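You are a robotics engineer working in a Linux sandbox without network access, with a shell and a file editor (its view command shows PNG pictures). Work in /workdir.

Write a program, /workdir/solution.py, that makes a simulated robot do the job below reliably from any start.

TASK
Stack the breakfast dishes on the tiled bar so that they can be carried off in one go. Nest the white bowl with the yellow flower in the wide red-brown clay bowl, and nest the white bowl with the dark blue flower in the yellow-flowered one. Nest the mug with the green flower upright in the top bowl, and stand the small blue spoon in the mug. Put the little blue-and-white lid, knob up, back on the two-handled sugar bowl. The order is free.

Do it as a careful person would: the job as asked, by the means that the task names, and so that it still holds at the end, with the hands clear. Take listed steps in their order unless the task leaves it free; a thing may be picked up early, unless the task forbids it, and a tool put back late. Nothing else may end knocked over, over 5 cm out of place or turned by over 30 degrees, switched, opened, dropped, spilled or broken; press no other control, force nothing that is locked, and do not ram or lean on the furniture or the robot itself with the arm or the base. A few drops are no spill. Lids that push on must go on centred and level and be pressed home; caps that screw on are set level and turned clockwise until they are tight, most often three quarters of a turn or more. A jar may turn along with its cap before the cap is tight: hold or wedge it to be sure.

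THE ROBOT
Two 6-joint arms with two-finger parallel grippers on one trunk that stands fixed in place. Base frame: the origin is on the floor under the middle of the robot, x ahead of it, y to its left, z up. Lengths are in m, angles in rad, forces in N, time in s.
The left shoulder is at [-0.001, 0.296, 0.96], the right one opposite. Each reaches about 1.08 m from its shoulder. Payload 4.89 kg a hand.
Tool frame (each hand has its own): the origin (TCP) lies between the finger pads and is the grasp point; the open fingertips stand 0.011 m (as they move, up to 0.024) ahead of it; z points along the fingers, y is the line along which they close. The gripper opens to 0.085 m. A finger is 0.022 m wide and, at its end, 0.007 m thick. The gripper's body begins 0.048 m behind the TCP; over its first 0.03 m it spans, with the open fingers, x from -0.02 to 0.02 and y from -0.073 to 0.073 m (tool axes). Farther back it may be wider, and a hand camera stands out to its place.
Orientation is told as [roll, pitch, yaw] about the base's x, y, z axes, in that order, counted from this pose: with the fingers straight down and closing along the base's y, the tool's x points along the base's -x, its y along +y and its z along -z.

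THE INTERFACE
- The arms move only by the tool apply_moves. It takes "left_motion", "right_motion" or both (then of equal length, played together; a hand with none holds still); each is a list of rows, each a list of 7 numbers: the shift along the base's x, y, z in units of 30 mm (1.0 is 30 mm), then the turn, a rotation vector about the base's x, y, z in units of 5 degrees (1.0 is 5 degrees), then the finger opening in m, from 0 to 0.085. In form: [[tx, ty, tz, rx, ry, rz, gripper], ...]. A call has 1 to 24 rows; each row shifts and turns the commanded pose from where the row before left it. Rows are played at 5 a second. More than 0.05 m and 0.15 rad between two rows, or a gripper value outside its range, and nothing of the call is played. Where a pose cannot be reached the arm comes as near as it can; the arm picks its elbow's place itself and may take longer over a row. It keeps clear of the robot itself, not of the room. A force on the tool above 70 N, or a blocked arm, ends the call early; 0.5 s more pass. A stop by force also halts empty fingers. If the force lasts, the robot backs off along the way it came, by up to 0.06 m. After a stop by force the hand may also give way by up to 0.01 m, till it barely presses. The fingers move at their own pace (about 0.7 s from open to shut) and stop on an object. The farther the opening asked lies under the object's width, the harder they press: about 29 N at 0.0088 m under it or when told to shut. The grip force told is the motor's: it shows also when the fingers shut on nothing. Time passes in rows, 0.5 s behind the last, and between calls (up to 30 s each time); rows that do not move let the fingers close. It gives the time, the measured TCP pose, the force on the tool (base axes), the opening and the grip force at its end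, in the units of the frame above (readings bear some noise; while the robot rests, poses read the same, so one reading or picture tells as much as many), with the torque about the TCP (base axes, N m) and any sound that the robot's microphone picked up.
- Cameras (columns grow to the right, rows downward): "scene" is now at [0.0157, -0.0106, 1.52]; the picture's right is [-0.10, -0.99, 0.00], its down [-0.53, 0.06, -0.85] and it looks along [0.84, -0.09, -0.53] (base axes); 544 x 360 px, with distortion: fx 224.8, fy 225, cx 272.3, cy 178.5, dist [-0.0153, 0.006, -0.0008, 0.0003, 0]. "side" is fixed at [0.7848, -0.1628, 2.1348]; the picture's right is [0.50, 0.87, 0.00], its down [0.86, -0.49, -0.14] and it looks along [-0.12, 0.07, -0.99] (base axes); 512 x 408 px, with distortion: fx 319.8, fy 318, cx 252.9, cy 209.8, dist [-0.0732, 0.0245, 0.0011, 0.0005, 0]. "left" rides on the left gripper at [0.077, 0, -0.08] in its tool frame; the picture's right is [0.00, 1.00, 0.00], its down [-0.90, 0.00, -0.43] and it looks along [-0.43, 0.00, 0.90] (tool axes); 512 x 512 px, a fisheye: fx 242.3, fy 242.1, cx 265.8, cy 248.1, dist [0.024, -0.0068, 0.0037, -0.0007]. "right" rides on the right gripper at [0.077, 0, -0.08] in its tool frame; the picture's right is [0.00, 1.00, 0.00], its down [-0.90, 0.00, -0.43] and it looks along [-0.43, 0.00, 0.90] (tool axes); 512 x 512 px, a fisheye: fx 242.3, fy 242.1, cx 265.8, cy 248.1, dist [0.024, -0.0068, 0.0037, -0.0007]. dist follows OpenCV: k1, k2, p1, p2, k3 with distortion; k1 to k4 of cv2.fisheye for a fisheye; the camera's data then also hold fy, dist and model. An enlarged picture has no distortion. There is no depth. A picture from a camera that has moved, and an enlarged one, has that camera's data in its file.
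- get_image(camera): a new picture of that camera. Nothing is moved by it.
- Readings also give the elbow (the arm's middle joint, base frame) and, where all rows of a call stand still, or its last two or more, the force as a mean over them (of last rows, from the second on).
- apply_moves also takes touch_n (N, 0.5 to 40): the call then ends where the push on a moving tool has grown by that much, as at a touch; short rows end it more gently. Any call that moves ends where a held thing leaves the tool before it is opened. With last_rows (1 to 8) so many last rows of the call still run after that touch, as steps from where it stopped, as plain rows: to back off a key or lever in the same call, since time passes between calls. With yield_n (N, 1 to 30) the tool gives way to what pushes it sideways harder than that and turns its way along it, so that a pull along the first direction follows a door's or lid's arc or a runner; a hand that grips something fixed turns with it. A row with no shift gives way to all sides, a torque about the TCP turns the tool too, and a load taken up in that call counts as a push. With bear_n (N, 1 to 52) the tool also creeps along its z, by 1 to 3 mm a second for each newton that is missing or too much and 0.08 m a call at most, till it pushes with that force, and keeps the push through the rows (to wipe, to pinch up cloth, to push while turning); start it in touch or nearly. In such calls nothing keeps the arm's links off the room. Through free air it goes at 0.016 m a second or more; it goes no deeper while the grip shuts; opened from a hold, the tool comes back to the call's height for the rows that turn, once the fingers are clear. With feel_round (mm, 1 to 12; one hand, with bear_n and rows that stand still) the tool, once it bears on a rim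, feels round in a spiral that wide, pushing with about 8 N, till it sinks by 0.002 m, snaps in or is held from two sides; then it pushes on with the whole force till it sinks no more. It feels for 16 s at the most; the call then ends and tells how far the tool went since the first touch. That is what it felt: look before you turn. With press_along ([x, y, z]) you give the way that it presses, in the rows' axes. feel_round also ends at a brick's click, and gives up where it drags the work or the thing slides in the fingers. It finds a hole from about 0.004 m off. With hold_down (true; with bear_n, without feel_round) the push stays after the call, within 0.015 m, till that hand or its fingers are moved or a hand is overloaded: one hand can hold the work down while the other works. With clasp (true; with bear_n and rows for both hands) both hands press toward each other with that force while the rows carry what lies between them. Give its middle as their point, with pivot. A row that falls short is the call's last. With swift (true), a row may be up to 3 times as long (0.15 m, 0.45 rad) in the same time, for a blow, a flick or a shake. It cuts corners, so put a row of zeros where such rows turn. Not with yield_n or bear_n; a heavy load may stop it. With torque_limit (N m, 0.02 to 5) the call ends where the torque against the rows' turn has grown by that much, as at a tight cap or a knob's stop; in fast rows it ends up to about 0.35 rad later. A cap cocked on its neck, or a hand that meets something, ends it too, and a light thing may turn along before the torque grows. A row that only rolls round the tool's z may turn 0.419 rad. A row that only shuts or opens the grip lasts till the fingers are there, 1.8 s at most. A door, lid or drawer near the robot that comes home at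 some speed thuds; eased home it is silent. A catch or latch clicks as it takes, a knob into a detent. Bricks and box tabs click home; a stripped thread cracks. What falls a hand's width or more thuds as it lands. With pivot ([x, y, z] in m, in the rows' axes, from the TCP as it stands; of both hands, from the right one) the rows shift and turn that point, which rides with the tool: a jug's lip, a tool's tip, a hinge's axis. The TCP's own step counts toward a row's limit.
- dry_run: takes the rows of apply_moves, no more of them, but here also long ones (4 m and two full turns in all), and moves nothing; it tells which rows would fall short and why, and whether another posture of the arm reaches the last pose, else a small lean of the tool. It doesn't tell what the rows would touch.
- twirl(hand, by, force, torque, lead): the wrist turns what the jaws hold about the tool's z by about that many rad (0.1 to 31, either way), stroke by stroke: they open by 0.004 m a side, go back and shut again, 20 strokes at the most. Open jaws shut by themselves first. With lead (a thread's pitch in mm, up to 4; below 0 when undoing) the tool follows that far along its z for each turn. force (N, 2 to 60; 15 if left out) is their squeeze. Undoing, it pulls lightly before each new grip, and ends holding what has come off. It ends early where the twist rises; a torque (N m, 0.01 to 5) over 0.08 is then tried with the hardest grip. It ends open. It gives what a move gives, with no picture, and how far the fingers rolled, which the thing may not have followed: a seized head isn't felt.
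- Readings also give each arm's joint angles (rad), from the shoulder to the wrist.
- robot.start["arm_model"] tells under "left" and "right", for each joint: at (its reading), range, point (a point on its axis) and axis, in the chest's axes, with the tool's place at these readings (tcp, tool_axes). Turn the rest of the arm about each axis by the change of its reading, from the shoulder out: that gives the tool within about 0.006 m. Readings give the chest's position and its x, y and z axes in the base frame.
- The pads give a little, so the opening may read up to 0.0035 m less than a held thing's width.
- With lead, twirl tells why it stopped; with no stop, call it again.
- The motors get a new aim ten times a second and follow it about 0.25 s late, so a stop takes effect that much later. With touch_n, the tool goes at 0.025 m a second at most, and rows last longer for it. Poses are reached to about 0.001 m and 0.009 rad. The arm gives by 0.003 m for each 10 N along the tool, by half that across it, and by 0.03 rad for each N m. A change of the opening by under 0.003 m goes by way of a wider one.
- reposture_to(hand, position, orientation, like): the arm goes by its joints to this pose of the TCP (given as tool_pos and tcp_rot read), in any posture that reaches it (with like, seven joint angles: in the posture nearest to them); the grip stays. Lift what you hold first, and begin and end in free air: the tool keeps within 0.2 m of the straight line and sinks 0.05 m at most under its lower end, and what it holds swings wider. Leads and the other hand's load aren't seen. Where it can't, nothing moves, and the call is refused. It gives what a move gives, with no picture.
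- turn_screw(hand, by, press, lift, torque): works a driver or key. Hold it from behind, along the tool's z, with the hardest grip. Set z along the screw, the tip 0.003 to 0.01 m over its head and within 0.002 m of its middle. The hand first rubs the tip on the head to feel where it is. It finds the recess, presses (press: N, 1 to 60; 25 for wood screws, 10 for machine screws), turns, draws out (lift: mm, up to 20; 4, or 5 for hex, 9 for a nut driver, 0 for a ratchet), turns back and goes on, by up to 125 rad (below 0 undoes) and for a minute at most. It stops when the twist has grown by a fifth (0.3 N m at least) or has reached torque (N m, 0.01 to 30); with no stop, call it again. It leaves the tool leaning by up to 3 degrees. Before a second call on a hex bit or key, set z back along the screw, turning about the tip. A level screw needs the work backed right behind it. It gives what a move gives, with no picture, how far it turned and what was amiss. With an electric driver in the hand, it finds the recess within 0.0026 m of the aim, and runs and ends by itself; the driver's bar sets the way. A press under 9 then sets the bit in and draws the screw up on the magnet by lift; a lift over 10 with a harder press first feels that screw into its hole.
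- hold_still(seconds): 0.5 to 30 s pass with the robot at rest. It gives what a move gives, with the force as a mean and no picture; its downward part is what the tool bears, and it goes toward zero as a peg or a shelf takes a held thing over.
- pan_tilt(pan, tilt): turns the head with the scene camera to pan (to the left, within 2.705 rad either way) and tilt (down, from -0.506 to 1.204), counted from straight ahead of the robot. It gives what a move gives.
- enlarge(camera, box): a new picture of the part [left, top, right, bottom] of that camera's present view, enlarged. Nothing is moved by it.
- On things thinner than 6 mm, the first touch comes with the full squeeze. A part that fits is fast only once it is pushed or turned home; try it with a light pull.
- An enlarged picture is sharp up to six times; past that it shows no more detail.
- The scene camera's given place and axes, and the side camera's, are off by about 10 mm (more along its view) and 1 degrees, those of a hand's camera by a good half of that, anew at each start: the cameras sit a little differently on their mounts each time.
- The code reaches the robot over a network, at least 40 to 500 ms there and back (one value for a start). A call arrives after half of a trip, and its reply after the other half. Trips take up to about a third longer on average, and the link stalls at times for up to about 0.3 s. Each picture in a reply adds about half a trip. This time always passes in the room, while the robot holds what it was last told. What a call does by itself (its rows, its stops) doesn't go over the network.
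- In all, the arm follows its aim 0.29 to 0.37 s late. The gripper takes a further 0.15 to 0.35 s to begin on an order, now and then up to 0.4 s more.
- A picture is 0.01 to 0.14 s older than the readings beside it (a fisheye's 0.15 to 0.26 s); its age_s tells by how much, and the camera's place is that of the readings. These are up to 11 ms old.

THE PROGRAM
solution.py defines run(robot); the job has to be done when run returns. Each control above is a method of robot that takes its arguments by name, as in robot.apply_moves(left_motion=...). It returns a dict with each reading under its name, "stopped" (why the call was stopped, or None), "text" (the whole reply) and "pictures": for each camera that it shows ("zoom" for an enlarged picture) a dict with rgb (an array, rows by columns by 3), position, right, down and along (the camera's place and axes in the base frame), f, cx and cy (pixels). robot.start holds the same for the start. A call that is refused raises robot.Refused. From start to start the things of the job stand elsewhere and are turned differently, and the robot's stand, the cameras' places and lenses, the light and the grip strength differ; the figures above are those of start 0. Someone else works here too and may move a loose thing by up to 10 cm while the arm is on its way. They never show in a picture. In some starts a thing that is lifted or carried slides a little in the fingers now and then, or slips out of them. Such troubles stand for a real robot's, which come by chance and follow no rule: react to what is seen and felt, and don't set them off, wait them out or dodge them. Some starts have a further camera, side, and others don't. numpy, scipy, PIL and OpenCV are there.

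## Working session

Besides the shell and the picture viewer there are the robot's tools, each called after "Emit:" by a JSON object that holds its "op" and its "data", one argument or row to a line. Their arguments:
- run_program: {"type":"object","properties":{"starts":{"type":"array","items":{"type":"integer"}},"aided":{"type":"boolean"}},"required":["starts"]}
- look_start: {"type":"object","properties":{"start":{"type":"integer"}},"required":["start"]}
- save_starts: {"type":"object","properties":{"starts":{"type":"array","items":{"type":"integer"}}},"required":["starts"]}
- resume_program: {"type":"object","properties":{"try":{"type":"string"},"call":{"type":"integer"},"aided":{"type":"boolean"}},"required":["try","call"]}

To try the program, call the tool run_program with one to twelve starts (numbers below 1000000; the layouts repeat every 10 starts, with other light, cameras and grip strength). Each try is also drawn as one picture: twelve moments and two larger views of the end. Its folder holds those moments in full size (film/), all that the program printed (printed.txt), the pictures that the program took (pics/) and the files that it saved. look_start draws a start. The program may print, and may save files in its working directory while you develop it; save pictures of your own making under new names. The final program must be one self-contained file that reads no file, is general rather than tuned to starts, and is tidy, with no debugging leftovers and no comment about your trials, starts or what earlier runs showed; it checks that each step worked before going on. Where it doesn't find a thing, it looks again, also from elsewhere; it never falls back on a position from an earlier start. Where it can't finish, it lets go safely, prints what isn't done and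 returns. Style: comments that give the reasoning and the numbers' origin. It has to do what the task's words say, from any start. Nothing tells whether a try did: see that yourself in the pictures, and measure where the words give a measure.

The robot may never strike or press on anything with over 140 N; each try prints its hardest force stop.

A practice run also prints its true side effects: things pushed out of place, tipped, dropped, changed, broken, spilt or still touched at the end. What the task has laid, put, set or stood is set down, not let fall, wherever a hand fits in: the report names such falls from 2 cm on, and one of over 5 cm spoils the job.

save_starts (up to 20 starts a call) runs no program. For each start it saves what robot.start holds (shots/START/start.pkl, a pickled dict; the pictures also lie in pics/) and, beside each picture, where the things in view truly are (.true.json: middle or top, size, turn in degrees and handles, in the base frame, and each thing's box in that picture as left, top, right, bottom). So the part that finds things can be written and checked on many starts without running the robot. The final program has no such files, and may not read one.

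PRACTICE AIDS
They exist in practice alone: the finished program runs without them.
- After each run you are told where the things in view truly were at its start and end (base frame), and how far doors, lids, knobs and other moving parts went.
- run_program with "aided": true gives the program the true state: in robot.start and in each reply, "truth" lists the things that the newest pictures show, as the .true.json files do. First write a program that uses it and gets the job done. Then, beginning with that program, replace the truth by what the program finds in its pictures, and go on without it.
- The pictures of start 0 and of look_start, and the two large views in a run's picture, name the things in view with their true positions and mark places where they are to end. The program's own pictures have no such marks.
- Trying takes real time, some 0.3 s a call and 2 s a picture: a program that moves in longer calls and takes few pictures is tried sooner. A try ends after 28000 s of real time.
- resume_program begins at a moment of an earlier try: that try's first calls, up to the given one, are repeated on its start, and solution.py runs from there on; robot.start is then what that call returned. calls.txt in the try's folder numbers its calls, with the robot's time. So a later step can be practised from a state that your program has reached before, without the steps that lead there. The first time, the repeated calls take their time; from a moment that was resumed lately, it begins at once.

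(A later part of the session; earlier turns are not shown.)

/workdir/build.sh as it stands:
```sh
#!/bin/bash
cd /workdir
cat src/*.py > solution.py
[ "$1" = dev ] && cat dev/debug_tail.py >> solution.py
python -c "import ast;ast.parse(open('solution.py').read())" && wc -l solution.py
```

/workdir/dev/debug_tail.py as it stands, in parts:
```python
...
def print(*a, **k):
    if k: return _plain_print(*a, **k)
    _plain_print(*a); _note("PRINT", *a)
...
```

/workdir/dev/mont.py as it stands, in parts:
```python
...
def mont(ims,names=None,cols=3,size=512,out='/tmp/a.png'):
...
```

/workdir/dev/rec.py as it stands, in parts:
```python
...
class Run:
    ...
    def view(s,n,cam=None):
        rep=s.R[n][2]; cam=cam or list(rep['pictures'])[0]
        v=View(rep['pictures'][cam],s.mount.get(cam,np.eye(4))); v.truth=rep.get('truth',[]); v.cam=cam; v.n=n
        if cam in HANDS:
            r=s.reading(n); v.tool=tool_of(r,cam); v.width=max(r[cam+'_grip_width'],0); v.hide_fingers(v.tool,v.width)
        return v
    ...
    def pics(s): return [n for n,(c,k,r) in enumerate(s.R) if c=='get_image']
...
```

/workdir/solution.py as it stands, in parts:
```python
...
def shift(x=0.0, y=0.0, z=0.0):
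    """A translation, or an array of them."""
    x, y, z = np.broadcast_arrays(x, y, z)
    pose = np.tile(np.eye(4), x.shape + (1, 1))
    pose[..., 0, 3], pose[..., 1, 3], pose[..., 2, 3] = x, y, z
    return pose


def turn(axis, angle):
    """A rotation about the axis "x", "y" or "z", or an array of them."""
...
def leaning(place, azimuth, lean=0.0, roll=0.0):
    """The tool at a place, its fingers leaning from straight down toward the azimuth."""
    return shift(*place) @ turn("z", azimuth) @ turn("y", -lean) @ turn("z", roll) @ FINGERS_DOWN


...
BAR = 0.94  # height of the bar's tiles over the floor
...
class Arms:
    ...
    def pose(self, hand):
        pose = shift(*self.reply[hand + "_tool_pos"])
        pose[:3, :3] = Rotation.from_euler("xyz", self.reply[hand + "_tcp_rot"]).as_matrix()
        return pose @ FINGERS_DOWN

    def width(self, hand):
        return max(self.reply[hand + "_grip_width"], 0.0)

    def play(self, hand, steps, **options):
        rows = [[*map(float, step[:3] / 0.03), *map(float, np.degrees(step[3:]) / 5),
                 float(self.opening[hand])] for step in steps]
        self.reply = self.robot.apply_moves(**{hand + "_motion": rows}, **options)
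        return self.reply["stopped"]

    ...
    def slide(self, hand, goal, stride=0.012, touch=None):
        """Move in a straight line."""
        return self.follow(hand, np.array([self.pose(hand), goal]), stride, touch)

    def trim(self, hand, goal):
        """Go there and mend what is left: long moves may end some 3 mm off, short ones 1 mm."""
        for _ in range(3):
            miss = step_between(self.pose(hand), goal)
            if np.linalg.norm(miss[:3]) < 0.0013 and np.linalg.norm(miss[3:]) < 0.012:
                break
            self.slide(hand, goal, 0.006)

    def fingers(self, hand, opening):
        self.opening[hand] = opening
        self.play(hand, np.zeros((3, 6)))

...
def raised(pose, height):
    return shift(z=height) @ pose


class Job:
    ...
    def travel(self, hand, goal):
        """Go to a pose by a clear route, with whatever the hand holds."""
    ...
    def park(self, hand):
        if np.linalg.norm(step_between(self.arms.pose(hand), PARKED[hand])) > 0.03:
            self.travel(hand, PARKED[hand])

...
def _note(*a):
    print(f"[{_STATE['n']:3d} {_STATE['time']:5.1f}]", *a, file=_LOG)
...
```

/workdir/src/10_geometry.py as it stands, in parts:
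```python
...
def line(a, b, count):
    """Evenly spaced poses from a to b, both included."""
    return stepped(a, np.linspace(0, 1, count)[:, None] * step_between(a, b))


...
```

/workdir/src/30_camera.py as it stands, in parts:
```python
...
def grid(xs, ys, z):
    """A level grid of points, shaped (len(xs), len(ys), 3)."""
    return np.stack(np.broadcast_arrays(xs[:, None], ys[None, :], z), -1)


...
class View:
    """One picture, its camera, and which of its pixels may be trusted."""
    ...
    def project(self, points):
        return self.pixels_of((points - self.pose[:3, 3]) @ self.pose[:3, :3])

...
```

View /tmp/a.png

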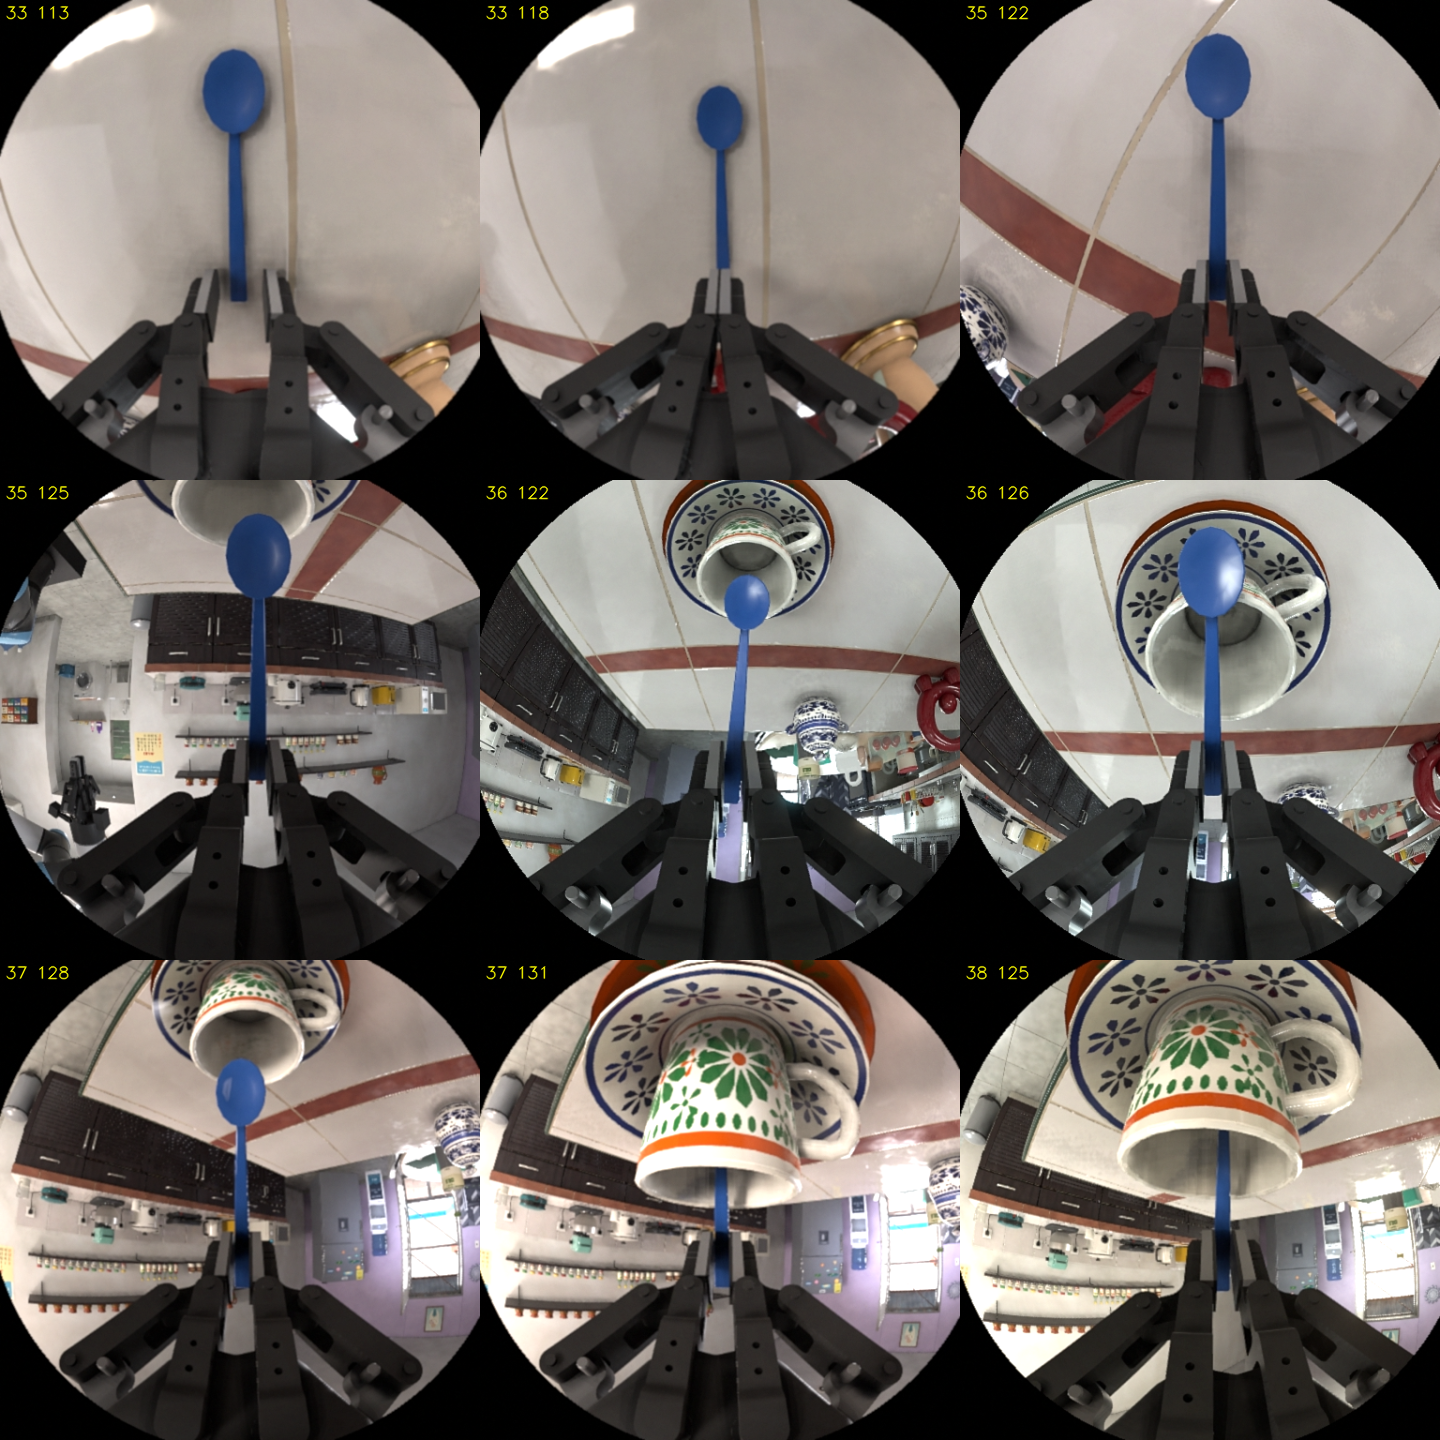

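```bash
cd /workdir && dmesg 2>/dev/null | tail -5; cat > dev/exp_spoon.py <<'EOF'
def _spoon_truth(rep):
    t=[t for t in rep['truth'] if t['name']=='enamel spoon']
    return t[0] if t else None
def _run(robot):
    job=Job(robot); a=job.arms; h='left'
    job.ornaments=[(0.7,0,1.0,BAR,BAR+.1)]
    job.park('right'); job.travel(h,leaning((.5,.36,1.2),0))
    t=_spoon_truth(robot.get_image(camera=h))
    k=0
    for rep in range(2):
      for lean in (0,15,28,40):
        for press,squeeze in ((0,0),(.0012,0),(.0012,.006)):
            S=shift(*t['centre'][:2],BAR)@turn('z',np.radians(t['yaw']))
            hold=leaning((-0.052,0,0),np.pi,-np.radians(lean))@shift(x=.011*np.sign(lean),z=-.0235)
            g=S@hold; a.opening[h]=.026
            if k==0:
                job.ornaments=[]; job.travel(h,raised(g,.12))
            k+=1
            a.slide(h,raised(g,.03),.02); a.trim(h,raised(g,.004)); a.slide(h,raised(g,-.006),.001,touch=2)
            z0=a.pose(h)[2,3]-g[2,3]
            if press: a.play(h,np.array([[0,0,-press,0,0,0],[0]*6,[0]*6]))
            z1=a.pose(h)[2,3]-g[2,3]; f1=a.reply['left_force'][2]
            a.fingers(h,squeeze); w0,ff,f2=a.width(h),a.reply['left_finger_force'],a.reply['left_force'][2]; P=a.pose(h)
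            try:
                a.slide(h,raised(P,.04),.008)
                t1=_spoon_truth(robot.get_image(camera=h)); w1=a.width(h)
                if w1>.005:
                    a.slide(h,raised(P,.06),.02); a.slide(h,raised(P,.002),.02)
                    t2=_spoon_truth(robot.get_image(camera=h))
            except Setback as e: t1=None; w1=a.width(h)
            _note('EXP',lean,press,squeeze,f'z {z0*1e3:.1f} {z1*1e3:.1f} F {f1} {f2} w {w0} {ff} -> {w1}',t1 and (t1['centre'][2],t1['tilt']),'LOST' if w1<.005 else t2['tilt'])
            a.opening[h]=.026; a.play(h,np.zeros((4,6))); a.slide(h,raised(a.pose(h),.03),.02)
            t=_spoon_truth(robot.get_image(camera=h))
EOF
./build.sh dev; cat dev/exp_spoon.py >> solution.py
```

```text
1266 solution.py
```

Emit:
{"op": "run_program", "data": {
  "starts": [33,34,35],
  "aided": true
}}

```text
start 33: the program crashed; ended at 198 s after 119 calls; force stops 1, the hardest at 70 N; side effects: orchid is still touched; picture: runs/009_start33/film.png
truly, at the start (base frame, m): talavera bowl middle [0.625, -0.32, 0.969], turned -5.0 degrees; talavera bowl middle [1.04, -0.299, 0.969], turned 51.0 degrees; talavera mug middle [0.688, 0.18, 0.986], turned -45.0 degrees; enamel spoon middle [0.588, 0.431, 0.942], turned 176.0 degrees; talavera mug top [0.676, 0.192, 0.944], turned -45.0 degrees; sugar bowl lid middle [0.931, -0.096, 0.974], turned -102.0 degrees; sugar bowl middle [0.973, 0.194, 0.985], turned 167.0 degrees; clay bowl middle [0.664, -0.113, 0.965], turned -83.0 degrees
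truly, at the end (base frame, m): talavera bowl middle [0.625, -0.32, 0.969], turned -5.0 degrees; talavera bowl middle [1.04, -0.299, 0.969], turned 51.0 degrees; talavera mug middle [0.688, 0.18, 0.986], turned -45.0 degrees; enamel spoon middle [0.593, 0.43, 0.942], turned 175.0 degrees; talavera mug top [0.676, 0.192, 0.944], turned -45.0 degrees; sugar bowl lid middle [0.931, -0.096, 0.974], turned -102.0 degrees; sugar bowl middle [0.973, 0.194, 0.985], turned 167.0 degrees; ceramic elephant middle [0.836, 0.461, 1.041], turned -57.0 degrees; vase middle [0.819, 0.623, 1.036], turned -90.0 degrees; silk orchid middle [0.804, 0.731, 1.267], turned -91.0 degrees
Traceback (most recent call last):
  File "solution.py", line 1264, in run
    _run(_Robot(robot))
    ~~~~^^^^^^^^^^^^^^^
  File "solution.py", line 1285, in _run
    a.slide(h,raised(g,.03),.02); a.trim(h,raised(g,.004)); a.slide(h,raised(g,-.006),.001,touch=2)
                                  ~~~~~~^^^^^^^^^^^^^^^^^^
  File "solution.py", line 864, in trim
    self.slide(hand, goal, 0.006)
    ~~~~~~~~~~^^^^^^^^^^^^^^^^^^^
  File "solution.py", line 856, in slide
    return self.follow(hand, np.array([self.pose(hand), goal]), stride, touch)
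           ~~~~~~~~~~~^^^^^^^^^^^^^^^^^^^^^^^^^^^^^^^^^^^^^^^^^^^^^^^^^^^^^^^^
  File "solution.py", line 849, in follow
    raise Setback(f"the {hand} hand was stopped: {stop}")
<run_path>.Setback: the left hand was stopped: stopped in row 5 (left hand): the force on the tool passed its limit at 70 N (the readings are from after the stop); the commanded pose is now the measured one

start 34: the program ran to its end; ended at 512 s after 316 calls; force stops 0; side effects: none; picture: runs/009_start34/film.png
truly, at the start (base frame, m): talavera bowl middle [0.533, -0.268, 0.969], turned -125.0 degrees; talavera bowl middle [0.839, -0.201, 0.969], turned 94.0 degrees; talavera mug middle [0.563, 0.283, 0.986], turned 35.0 degrees; enamel spoon middle [0.523, 0.51, 0.942], turned -76.0 degrees; talavera mug top [0.549, 0.273, 0.944], turned 35.0 degrees; sugar bowl lid middle [0.804, -0.005, 0.974], turned -98.0 degrees; sugar bowl middle [0.897, 0.159, 0.985], turned -142.0 degrees; clay bowl middle [0.506, -0.02, 0.965], turned -90.0 degrees
truly, at the end (base frame, m): talavera bowl middle [0.533, -0.268, 0.969], turned -125.0 degrees; talavera bowl middle [0.839, -0.201, 0.969], turned 94.0 degrees; talavera mug middle [0.563, 0.283, 0.986], turned 35.0 degrees; enamel spoon middle [0.522, 0.521, 0.942], turned -77.0 degrees; talavera mug top [0.549, 0.273, 0.944], turned 35.0 degrees; sugar bowl lid middle [0.804, -0.005, 0.974], turned -98.0 degrees; sugar bowl middle [0.897, 0.159, 0.985], turned -142.0 degrees; ceramic elephant middle [0.722, 0.553, 1.041], turned -66.0 degrees; vase middle [0.759, 0.783, 1.036], turned -90.0 degrees; silk orchid middle [0.743, 0.891, 1.267], turned -90.0 degrees

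start 35: the program crashed; ended at 179 s after 122 calls; force stops 0; side effects: orchid is still touched; elephant is still touched; picture: runs/009_start35/film.png
truly, at the start (base frame, m): talavera bowl middle [0.638, -0.335, 0.969], turned 97.0 degrees; talavera bowl middle [0.958, -0.366, 0.969], turned -159.0 degrees; talavera mug middle [0.447, 0.32, 0.986], turned -169.0 degrees; enamel spoon middle [0.632, 0.292, 0.942], turned -136.0 degrees; talavera mug top [0.464, 0.323, 0.944], turned -169.0 degrees; sugar bowl lid middle [0.851, -0.161, 0.974], turned 122.0 degrees; sugar bowl middle [0.936, 0.116, 0.985], turned -51.0 degrees; clay bowl middle [0.588, -0.115, 0.965], turned -105.0 degrees
truly, at the end (base frame, m): talavera bowl middle [0.638, -0.335, 0.969], turned 97.0 degrees; talavera bowl middle [0.958, -0.366, 0.969], turned -159.0 degrees; talavera mug middle [0.447, 0.32, 0.986], turned -169.0 degrees; enamel spoon middle [0.63, 0.292, 0.942], turned -137.0 degrees; talavera mug top [0.464, 0.323, 0.944], turned -169.0 degrees; sugar bowl lid middle [0.851, -0.161, 0.974], turned 122.0 degrees; sugar bowl middle [0.936, 0.116, 0.985], turned -51.0 degrees; ceramic elephant middle [0.839, 0.455, 1.041], turned -63.0 degrees; vase middle [0.834, 0.623, 1.036], turned -90.0 degrees; silk orchid middle [0.818, 0.73, 1.267], turned -90.0 degrees
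Traceback (most recent call last):
  File "solution.py", line 1264, in run
    _run(_Robot(robot))
    ~~~~^^^^^^^^^^^^^^^
  File "solution.py", line 1285, in _run
    a.slide(h,raised(g,.03),.02); a.trim(h,raised(g,.004)); a.slide(h,raised(g,-.006),.001,touch=2)
                                  ~~~~~~^^^^^^^^^^^^^^^^^^
  File "solution.py", line 864, in trim
    self.slide(hand, goal, 0.006)
    ~~~~~~~~~~^^^^^^^^^^^^^^^^^^^
  File "solution.py", line 856, in slide
    return self.follow(hand, np.array([self.pose(hand), goal]), stride, touch)
           ~~~~~~~~~~~^^^^^^^^^^^^^^^^^^^^^^^^^^^^^^^^^^^^^^^^^^^^^^^^^^^^^^^^
  File "solution.py", line 849, in follow
    raise Setback(f"the {hand} hand was stopped: {stop}")
<run_path>.Setback: the left hand was stopped: stopped in row 7 (left hand): the arm was blocked (hand on something outside); the commanded pose is now the measured one
```

```bash
cd /workdir/runs; for s in 33 34 35; do echo == $s; grep EXP 009_start$s/trace.txt | cut -c1-150; done; tail -8 009_start33/trace.txt | cut -c1-200;  tail -8 009_start35/trace.txt | cut -c1-200
```

```text
== 33
[ 14  25.5] EXP 0 0 0 z 0.5 0.5 F 0.7 0.1 w 0.0109 41.5 -> 0.0105 (0.978, 4) 1
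[ 27  46.5] EXP 0 0.0012 0 z 0.5 0.5 F 3.8 5.0 w 0.0107 41.8 -> 0.0107 (0.981, 0) 0
[ 40  67.1] EXP 0 0.0012 0.006 z 0.3 0.2 F 2.0 2.3 w 0.0105 14.8 -> 0.0105 (0.981, 0) 0
[ 52  87.0] EXP 15 0 0 z 0.4 0.4 F 0.7 0.7 w 0.0099 41.8 -> 0.0099 (0.981, 0) 0
[ 65 108.4] EXP 15 0.0012 0 z 0.5 0.4 F 3.1 5.9 w 0.0099 41.5 -> 0.0099 (0.98, 0) 0
[ 78 128.9] EXP 15 0.0012 0.006 z 0.3 0.2 F 2.7 5.3 w 0.01 13.4 -> 0.01 (0.981, 0) 1
[ 90 148.5] EXP 28 0 0 z 0.2 0.2 F 0.0 -0.3 w 0.0097 41.7 -> 0.0097 (0.981, 0) 0
[104 170.8] EXP 28 0.0012 0 z 0.3 0.2 F 5.8 5.4 w 0.01 41.9 -> 0.01 (0.981, 0) 0
[114 189.6] EXP 28 0.0012 0.006 z 0.4 0.4 F 3.4 2.3 w 0.0098 25.3 -> 0.0061 None 0
== 34
[ 13  26.6] EXP 0 0 0 z 0.5 0.5 F 0.3 1.4 w 0.0107 38.3 -> 0.0107 (0.982, 0) 0
[ 27  48.8] EXP 0 0.0012 0 z 0.2 0.2 F 2.6 7.0 w 0.0107 39.1 -> 0.0107 (0.981, 0) 0
[ 41  71.3] EXP 0 0.0012 0.006 z 0.1 0.1 F 2.2 5.5 w 0.0105 22.5 -> 0.0105 (0.981, 0) 2
[ 54  92.5] EXP 15 0 0 z 0.1 0.1 F 0.1 0.5 w 0.0104 38.6 -> 0.0104 (0.982, 0) 0
[ 67 113.4] EXP 15 0.0012 0 z 0.3 0.3 F 3.3 3.4 w 0.0102 38.9 -> 0.0102 (0.98, 0) 0
[ 80 133.9] EXP 15 0.0012 0.006 z 0.2 0.2 F 2.5 5.6 w 0.0101 23.5 -> 0.0101 (0.98, 0) 0
[ 92 153.9] EXP 28 0 0 z 0.3 0.3 F -0.3 2.1 w 0.0099 38.9 -> 0.0099 (0.981, 0) 2
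[105 174.4] EXP 28 0.0012 0 z 0.2 0.2 F 2.7 4.8 w 0.0098 39.1 -> 0.0098 (0.982, 0) 0
[119 196.3] EXP 28 0.0012 0.006 z 0.4 0.3 F 2.6 5.6 w 0.01 23.8 -> 0.01 (0.981, 0) 0
[131 215.4] EXP 40 0 0 z 0.2 0.2 F 0.4 0.5 w 0.0101 38.6 -> 0.0101 (0.982, 0) 0
[144 235.8] EXP 40 0.0012 0 z 0.2 0.1 F 3.2 3.3 w 0.0099 38.5 -> 0.0099 (0.981, 0) 0
[158 257.7] EXP 40 0.0012 0.006 z 0.3 0.3 F 3.6 6.9 w 0.0103 23.2 -> 0.0103 (0.98, 0) 0
[170 278.3] EXP 0 0 0 z 0.3 0.3 F 1.0 1.3 w 0.0107 38.5 -> 0.0107 (0.982, 0) 0
[183 299.1] EXP 0 0.0012 0 z 0.3 0.3 F 2.9 2.7 w 0.0104 39.3 -> 0.0104 (0.98, 0) 0
[196 320.0] EXP 0 0.0012 0.006 z 0.2 0.2 F 2.6 4.8 w 0.0107 19.9 -> 0.0107 (0.98, 0) 0
[208 340.1] EXP 15 0 0 z 0.3 0.3 F 1.5 0.9 w 0.0101 38.6 -> 0.0101 (0.981, 0) 0
[221 360.8] EXP 15 0.0012 0 z 0.5 0.4 F 1.7 3.7 w 0.0102 38.7 -> 0.0102 (0.98, 0) 0
[234 380.9] EXP 15 0.0012 0.006 z 0.4 0.3 F 3.1 4.6 w 0.0102 14.2 -> 0.0102 (0.981, 0) 0
[246 400.1] EXP 28 0 0 z 0.2 0.2 F -0.1 1.0 w 0.0102 38.5 -> 0.0102 (0.982, 0) 1
[260 422.9] EXP 28 0.0012 0 z 0.3 0.3 F 3.0 2.3 w 0.0099 38.6 -> 0.0099 (0.981, 0) 0
[273 443.4] EXP 28 0.0012 0.006 z 0.4 0.3 F 2.1 5.5 w 0.01 23.9 -> 0.01 (0.98, 0) 0
[286 464.2] EXP 40 0 0 z 0.2 0.2 F 0.6 1.5 w 0.0098 38.9 -> 0.0098 (0.982, 0) 0
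[300 486.6] EXP 40 0.0012 0 z 0.0 -0.1 F 3.8 6.9 w 0.0102 38.9 -> 0.0102 (0.98, 0) 0
[313 507.3] EXP 40 0.0012 0.006 z 0.0 0.0 F 3.2 3.6 w 0.0099 22.8 -> 0.0099 (0.981, 0) 0
== 35
[ 13  22.8] EXP 0 0 0 z 0.3 0.3 F -0.2 1.2 w 0.0107 35.8 -> 0.0107 (0.982, 0) 0
[ 26  41.3] EXP 0 0.0012 0 z 0.3 0.3 F 2.7 4.1 w 0.0107 35.8 -> 0.0107 (0.98, 0) 0
[ 40  61.3] EXP 0 0.0012 0.006 z 0.3 0.3 F 3.0 6.2 w 0.0105 21.8 -> 0.0105 (0.981, 0) 0
[ 52  78.6] EXP 15 0 0 z 0.2 0.2 F -0.3 1.4 w 0.01 35.9 -> 0.01 (0.982, 0) 0
[ 66  98.5] EXP 15 0.0012 0 z 0.3 0.3 F 3.4 5.0 w 0.0101 36.0 -> 0.0101 (0.98, 0) 0
[ 79 117.2] EXP 15 0.0012 0.006 z 0.2 0.2 F 2.1 5.9 w 0.0097 22.0 -> 0.0097 (0.98, 0) 0
[ 91 134.5] EXP 28 0 0 z 0.2 0.2 F 1.2 1.4 w 0.01 35.7 -> 0.01 (0.981, 0) 0
[104 153.4] EXP 28 0.0012 0 z 0.3 0.3 F 2.8 5.9 w 0.0101 35.4 -> 0.0101 (0.981, 0) 0
[117 171.8] EXP 28 0.0012 0.006 z 0.3 0.3 F 2.8 1.8 w 0.0101 22.5 -> 0.0101 (0.982, 0) 0
[113 186.9] left 3 rows  [0.6444, 0.4243, 0.9667] F [-0.25, 0.15, 3.11] T [0.01, 0.02, -0.02] w 0.0098 25.3  
[114 189.6] left 8 rows  [0.6439, 0.4248, 1.0045] F [-0.02, -0.18, 0.62] T [-0.01, 0.0, 0.03] w 0.0061 0.1 stopped in row 8 (left hand): the held thing left the tool; the commanded pose is now the  
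[114 189.6] EXP 28 0.0012 0.006 z 0.4 0.4 F 3.4 2.3 w 0.0098 25.3 -> 0.0061 None 0
[115 191.7] left 4 rows  [0.6439, 0.4248, 1.0044] F [0.05, 0.07, -0.14] T [-0.04, 0.02, 0.01] w 0.0262 0.1  
[116 193.4] left 4 rows  [0.6447, 0.4247, 1.0339] F [-0.26, -0.05, 0.29] T [0.02, 0.01, -0.02] w 0.0262 0.1  
[118 195.9] left 6 rows  [0.6516, 0.4229, 0.9997] F [-6.15, -2.54, 12.25] T [0.29, -2.13, -0.26] w 0.0262 0.1  
[119 197.7] left 8 rows  [0.6525, 0.4238, 0.9869] F [0.4, -0.7, 0.5] T [0.03, -0.06, -0.03] w 0.0262 0.0 stopped in row 5 (left hand): the force on the tool passed its limit at 70 N (the readings 
[119 197.7] cpu 1
[115 170.0] left 4 rows  [0.6683, 0.3291, 1.0257] F [0.01, -0.2, -0.01] T [-0.01, -0.03, 0.03] w 0.0101 22.4  
[116 171.8] left 5 rows  [0.6689, 0.3292, 0.9683] F [0.21, 0.08, -0.79] T [0.03, -0.01, -0.02] w 0.0101 22.1  
[117 171.8] EXP 28 0.0012 0.006 z 0.3 0.3 F 2.8 1.8 w 0.0101 22.5 -> 0.0101 (0.982, 0) 0
[118 173.9] left 4 rows  [0.6689, 0.3291, 0.9683] F [-0.05, 0.14, -0.11] T [-0.02, 0.01, -0.02] w 0.0264 0.0  
[119 175.4] left 4 rows  [0.6687, 0.3291, 0.9983] F [-0.17, -0.06, 0.52] T [0.0, 0.01, 0.0] w 0.0264 0.1  
[121 177.5] left 6 rows  [0.6726, 0.3318, 0.9973] F [-2.86, -1.57, 3.12] T [0.42, -0.64, 0.12] w 0.0264 0.1  
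[122 179.3] left 7 rows  [0.6752, 0.3299, 0.9861] F [-0.36, 0.03, 0.15] T [0.0, -0.08, 0.07] w 0.0264 0.0 stopped in row 7 (left hand): the arm was blocked (hand on something outside); the command 
[122 179.3] cpu 1
```

View /workdir/runs/009_start35/film.png

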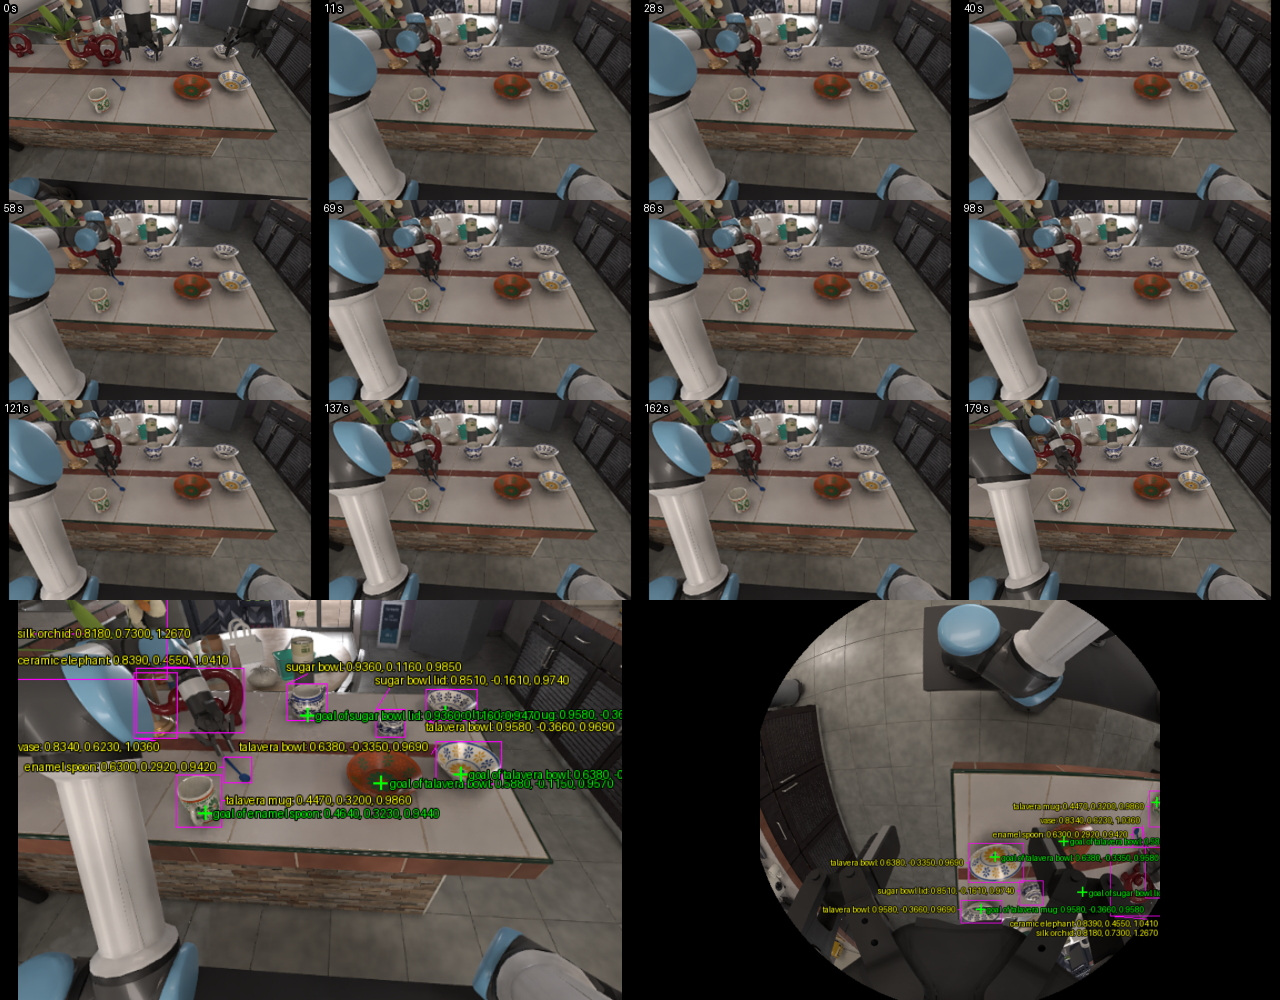

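```bash
cd /workdir && cat > /tmp/s.py <<'EOF'
import sys; sys.path.insert(0,'/workdir/dev')
from rec import *
import json
seen={}
for s in range(30,39):
    r=Run(f'008_start{s}'); d={}
    for c,k,rep in r.R:
        for t in rep.get('truth',[]):
            if t['name'] in('vase','silk orchid','ceramic elephant'): d[t['name']]=t
    print(s,{k:v['centre'] for k,v in d.items()},[l.split('ornaments')[1].strip() for l in open(r.dir+'/trace.txt') if 'ornaments' in l])
    seen.update(d)
print(seen)
r=Run('008_start33'); ims=[]
for n in r.pics():
    v=r.view(n)
    p=v.project(np.array([[.81,.62,1.25]]))[0]
    if 0<p[0]<512 and 0<p[1]<512: print(n,v.cam,p,v.pose[:3,3])
EOF
python /tmp/s.py
```

```text
30 {} ['93 [0.81 0.33] [[0.98 0.74 0.15 1.17 1.49]]']
31 {'ceramic elephant': [0.841, 0.503, 1.041]} ['102 [0.75 0.33] [[0.92 0.78 0.15 1.17 1.49]]']
32 {'ceramic elephant': [0.726, 0.628, 1.041], 'vase': [0.728, 0.798, 1.036], 'silk orchid': [0.712, 0.905, 1.267]} ['80 [0.63 0.48] [[0.76 0.83 0.15 1.17 1.49]]']
33 {'ceramic elephant': [0.817, 0.453, 1.041], 'vase': [0.819, 0.623, 1.036], 'silk orchid': [0.803, 0.73, 1.267]} ['100 [0.75 0.3 ] [[0.92 0.75 0.15 1.17 1.49]]']
34 {'ceramic elephant': [0.722, 0.553, 1.041], 'vase': [0.759, 0.783, 1.036], 'silk orchid': [0.743, 0.891, 1.267]} ['92 [0.66 0.39] [[0.8  0.86 0.15 1.17 1.49]]']
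35 {'ceramic elephant': [0.832, 0.453, 1.041], 'vase': [0.834, 0.623, 1.036], 'silk orchid': [0.818, 0.73, 1.267]} ['109 [0.75 0.3 ] [[0.9  0.71 0.15 1.17 1.49]]']
36 {'ceramic elephant': [0.811, 0.503, 1.041], 'vase': [0.813, 0.673, 1.036], 'silk orchid': [0.797, 0.78, 1.267]} ['104 [0.72 0.36] [[0.9  0.81 0.15 1.17 1.49]]']
37 {'ceramic elephant': [0.776, 0.567, 1.041], 'vase': [0.778, 0.737, 1.036]} ['91 [0.69 0.39] [[0.83 0.83 0.15 1.17 1.49]]']
38 {'ceramic elephant': [0.726, 0.489, 1.041]} ['76 [0.66 0.33] [[0.79 0.74 0.15 1.17 1.49]]']
{'ceramic elephant': {'name': 'ceramic elephant', 'centre': [0.726, 0.489, 1.041], 'size': [0.317, 0.117, 0.202], 'yaw': -66.0, 'tilt': 0, 'foot_top_z': [0.94, 1.142]}, 'vase': {'name': 'vase', 'centre': [0.778, 0.737, 1.036], 'size': [0.124, 0.124, 0.192], 'yaw': -90.0, 'tilt': 0, 'foot_top_z': [0.94, 1.132]}, 'silk orchid': {'name': 'silk orchid', 'centre': [0.797, 0.78, 1.267], 'size': [0.752, 0.265, 0.579], 'yaw': -90.0, 'tilt': 3, 'foot_top_z': [0.962, 1.572]}}
3 left [413.5824 442.6321] [0.3372 0.3373 1.3646]
5 left [395.8285 289.8129] [0.3709 0.1459 1.3334]
13 left [ 16.6501 433.177 ] [0.53   0.0225 1.2847]
16 scene [176.7942 103.0485] [0.0121 0.0305 1.5215]
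18 right [ 88.1549 472.8127] [ 0.5729 -0.2722  1.3106]
29 right [456.9037 313.2145] [ 0.6167 -0.5272  1.117 ]
32 right [465.8928 323.3391] [ 0.601  -0.4815  1.0669]
35 right [457.9169 320.8544] [ 0.5994 -0.481   1.1067]
37 right [447.3716 349.495 ] [ 0.6663 -0.2729  1.1436]
40 right [461.2458 353.9725] [ 0.6699 -0.2735  1.1034]
46 right [452.2999 339.6623] [ 0.6942 -0.3178  1.1388]
58 right [159.7569 420.9951] [ 0.5385 -0.2357  1.1544]
60 right [148.2519 427.9527] [ 0.538  -0.2332  1.0999]
66 right [151.29   412.9099] [ 0.4911 -0.2523  1.1406]
88 left [494.6272 349.2061] [0.8309 0.0814 1.1349]
122 scene [ 64.1612 117.3147] [ 0.0167 -0.0001  1.5215]
```

```bash
cd /workdir && cat > /tmp/s.py <<'EOF'
import sys; sys.path.insert(0,'/workdir/dev')
from rec import *
ims=[]
for s,ns in (('008_start33',(5,16,29)),('008_start32',(5,3,16))):
    r=Run(s)
    for n in ns: ims.append(np.clip(r.view(n).rgb*1.2,0,255).astype(np.uint8))
mont(ims,size=540)
EOF
python /tmp/s.py
```

```text
(no output)
```

View /tmp/a.png

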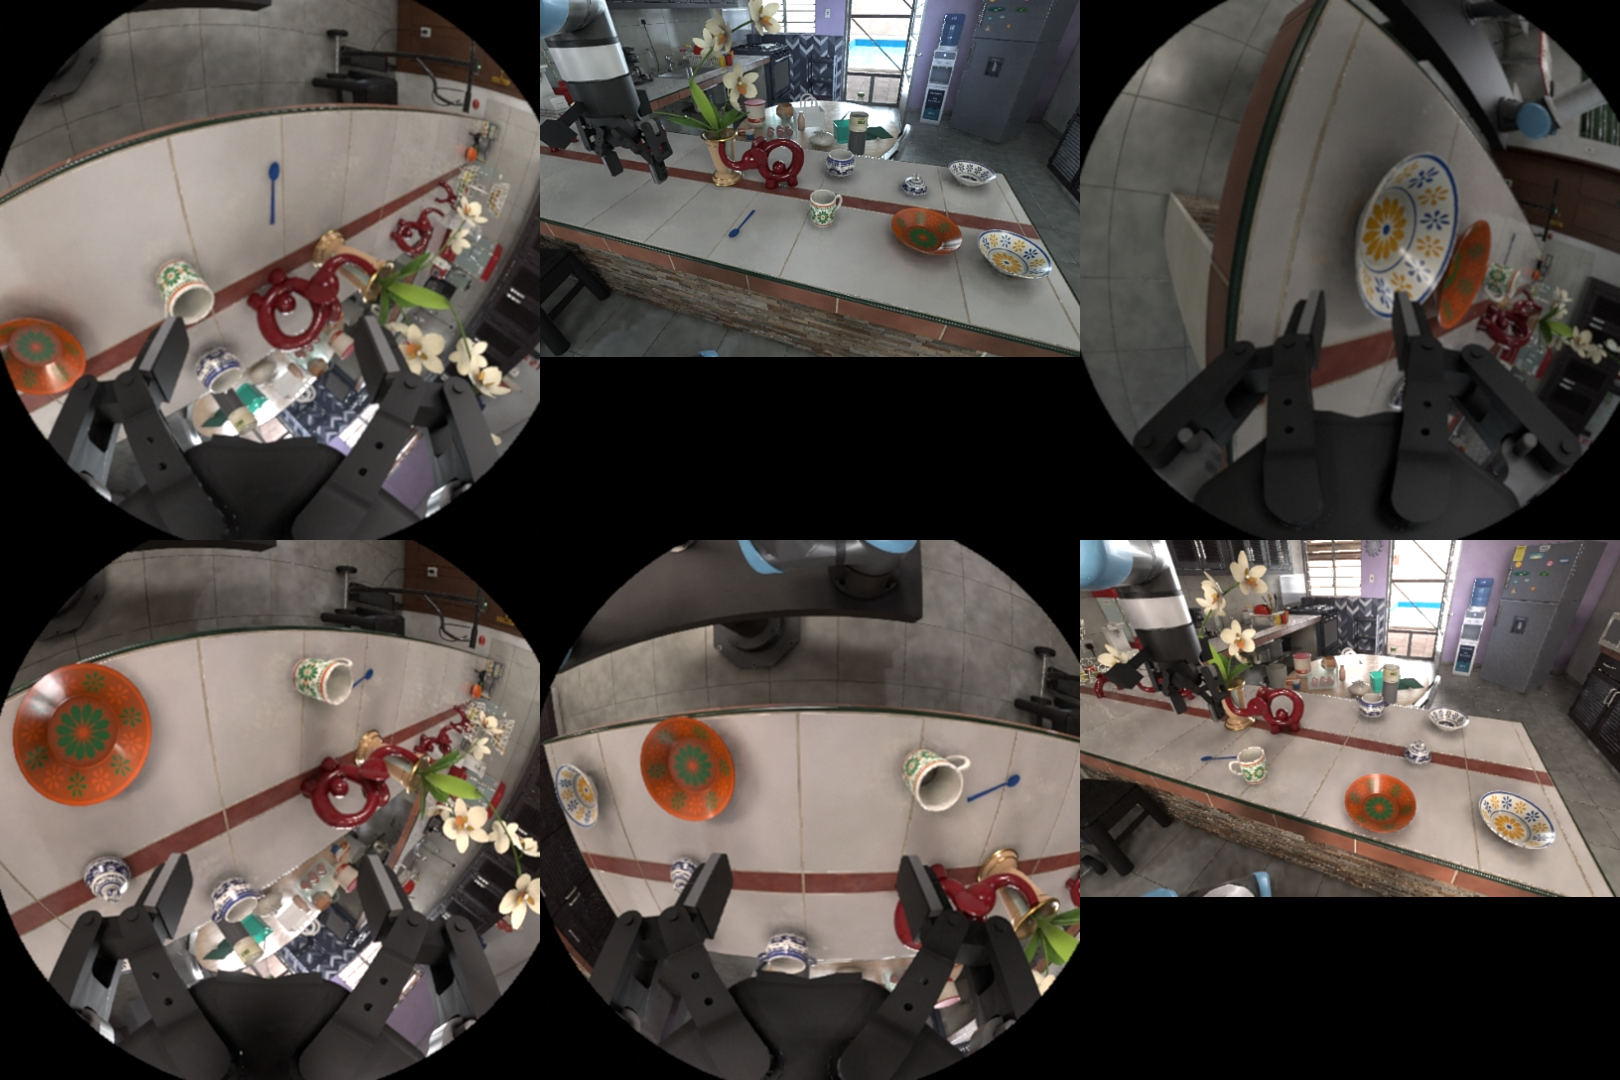

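```bash
cd /workdir && cat > /tmp/s.py <<'EOF'
import sys; sys.path.insert(0,'/workdir/dev')
from rec import *
VASE={32:(.728,.798),33:(.819,.623),34:(.759,.783),35:(.834,.623),36:(.813,.673),37:(.778,.737)}
xs,ys,zs=np.arange(-.2,.2,.008),np.arange(-.32,.5,.008),np.arange(.94,1.62,.008)
P=np.stack(np.meshgrid(xs,ys,zs,indexing='ij'),-1).astype(np.float32); sh=P.shape[:3]; P=P.reshape(len(xs)*len(ys),-1,3)
Y=np.zeros((3,)+P.shape[:2],np.float32); N=np.zeros(P.shape[:2],np.float32); nv=0; ims=[]
for s,vx in VASE.items():
    r=Run(f'008_start{s}')
    for n in r.pics():
        v=r.view(n); c=np.array([*vx,1.3]); p=v.project(c[None])[0]
        if not(-30<p[0]<540 and -30<p[1]<540) or np.linalg.norm(v.pose[:3,3]-c)>1.15: continue
        L,R,B=np.moveaxis(cv2.GaussianBlur(v.colour,(0,0),.7),-1,0)
        masks=[(R<-.02)&(B<-.45*L-.04),(L>.6)&(B<-.13*L)&(R>0)&(R<.2*L),(L>.3)&(R>.17*L)&(R<.5*L)&(B<-.25*L)]
        px=v.project(P+np.array([*vx,0],np.float32)); cl=cv2.remap(v.clear,px,None,cv2.INTER_NEAREST)
        for k,m in enumerate(masks): Y[k]+=cl*cv2.remap(cv2.dilate(np.uint8(m),np.ones((3,3))),px,None,cv2.INTER_NEAREST)
        N+=cl; nv+=1
    del r
print(nv)
F=(Y/(N+3)).reshape((3,)+sh); np.save('/tmp/F.npy',F)
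def im(ax):
    a=np.stack([F[2].max(ax),F[0].max(ax),F[1].max(ax)],-1); a=np.clip((a-.3)/.4,0,1)*255
    a=np.uint8(a.transpose(1,0,2)[::-1]); a=cv2.resize(a,None,fx=7,fy=7,interpolation=cv2.INTER_NEAREST)
    u,w=[(ys,zs),(xs,zs),(xs,ys)][ax]
    for t in np.arange(-.3,1.7,.1):
        x=int((t-u[0])/.008*7+3); y=int(a.shape[0]-(t-w[0])/.008*7-3)
        cv2.line(a,(x,0),(x,2000),(70,70,70)); cv2.line(a,(0,y),(2000,y),(70,70,70)); cv2.putText(a,f'{t:.1f}',(x,12),0,.4,(255,255,255)); cv2.putText(a,f'{t:.1f}',(0,y),0,.4,(255,255,255))
    return cv2.copyMakeBorder(a,0,730-a.shape[0],0,10,cv2.BORDER_CONSTANT)
cv2.imwrite('/tmp/a.png',np.hstack([im(0),im(1),im(2)])[...,::-1])
EOF
python /tmp/s.py
```

```text
97
```

View /tmp/a.png

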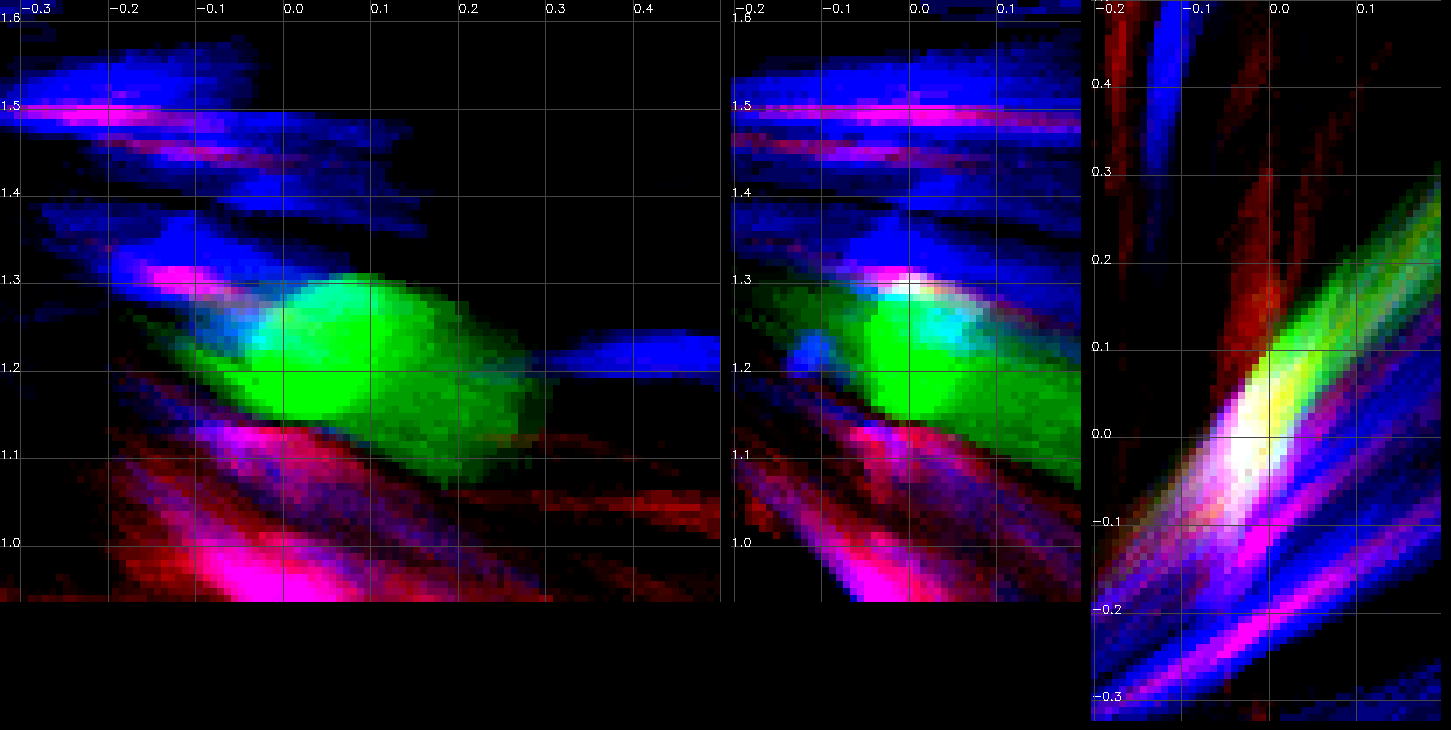

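```bash
cd /workdir && cat > /tmp/s.py <<'EOF'
import sys; sys.path.insert(0,'/workdir/dev')
from rec import *
import json
ims=[]
for s in range(20):
    st=pickle.load(open(f'/workdir/shots/{s}/start.pkl','rb'))
    if 'side' not in st['pictures']: continue
    T=[t for f in glob.glob(f'/workdir/shots/{s}/pics/*.true.json') for t in (lambda j: j if isinstance(j,list) else j.get('things',[]))(json.load(open(f))) if t['name']=='vase']
    if not T: continue
    vx=T[0]['centre']; v=View(st['pictures']['side'])
    g=grid(vx[0]+np.arange(.3,-.3,-.0012),vx[1]+np.arange(.3,-.3,-.0012),1.22)
    im=cv2.remap(v.rgb,v.project(g),None,cv2.INTER_CUBIC)
    for r_ in (.1,.15): cv2.circle(im,(250,250),int(r_/.0012),(255,0,255))
    print(s,vx,v.pose[:3,3]); ims.append(im)
mont(ims[:6],size=500)
EOF
python /tmp/s.py
```

```text
Traceback (most recent call last):
  File "/tmp/s.py", line 15, in <module>
    mont(ims[:6],size=500)
    ~~~~^^^^^^^^^^^^^^^^^^
  File "/workdir/dev/mont.py", line 11, in mont
    cv2.imwrite(out,np.vstack([np.hstack(o[i:i+cols]) for i in range(0,len(o),cols)]))
                    ~~~~~~~~~^^^^^^^^^^^^^^^^^^^^^^^^^^^^^^^^^^^^^^^^^^^^^^^^^^^^^^^^
ValueError: need at least one array to concatenate
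```

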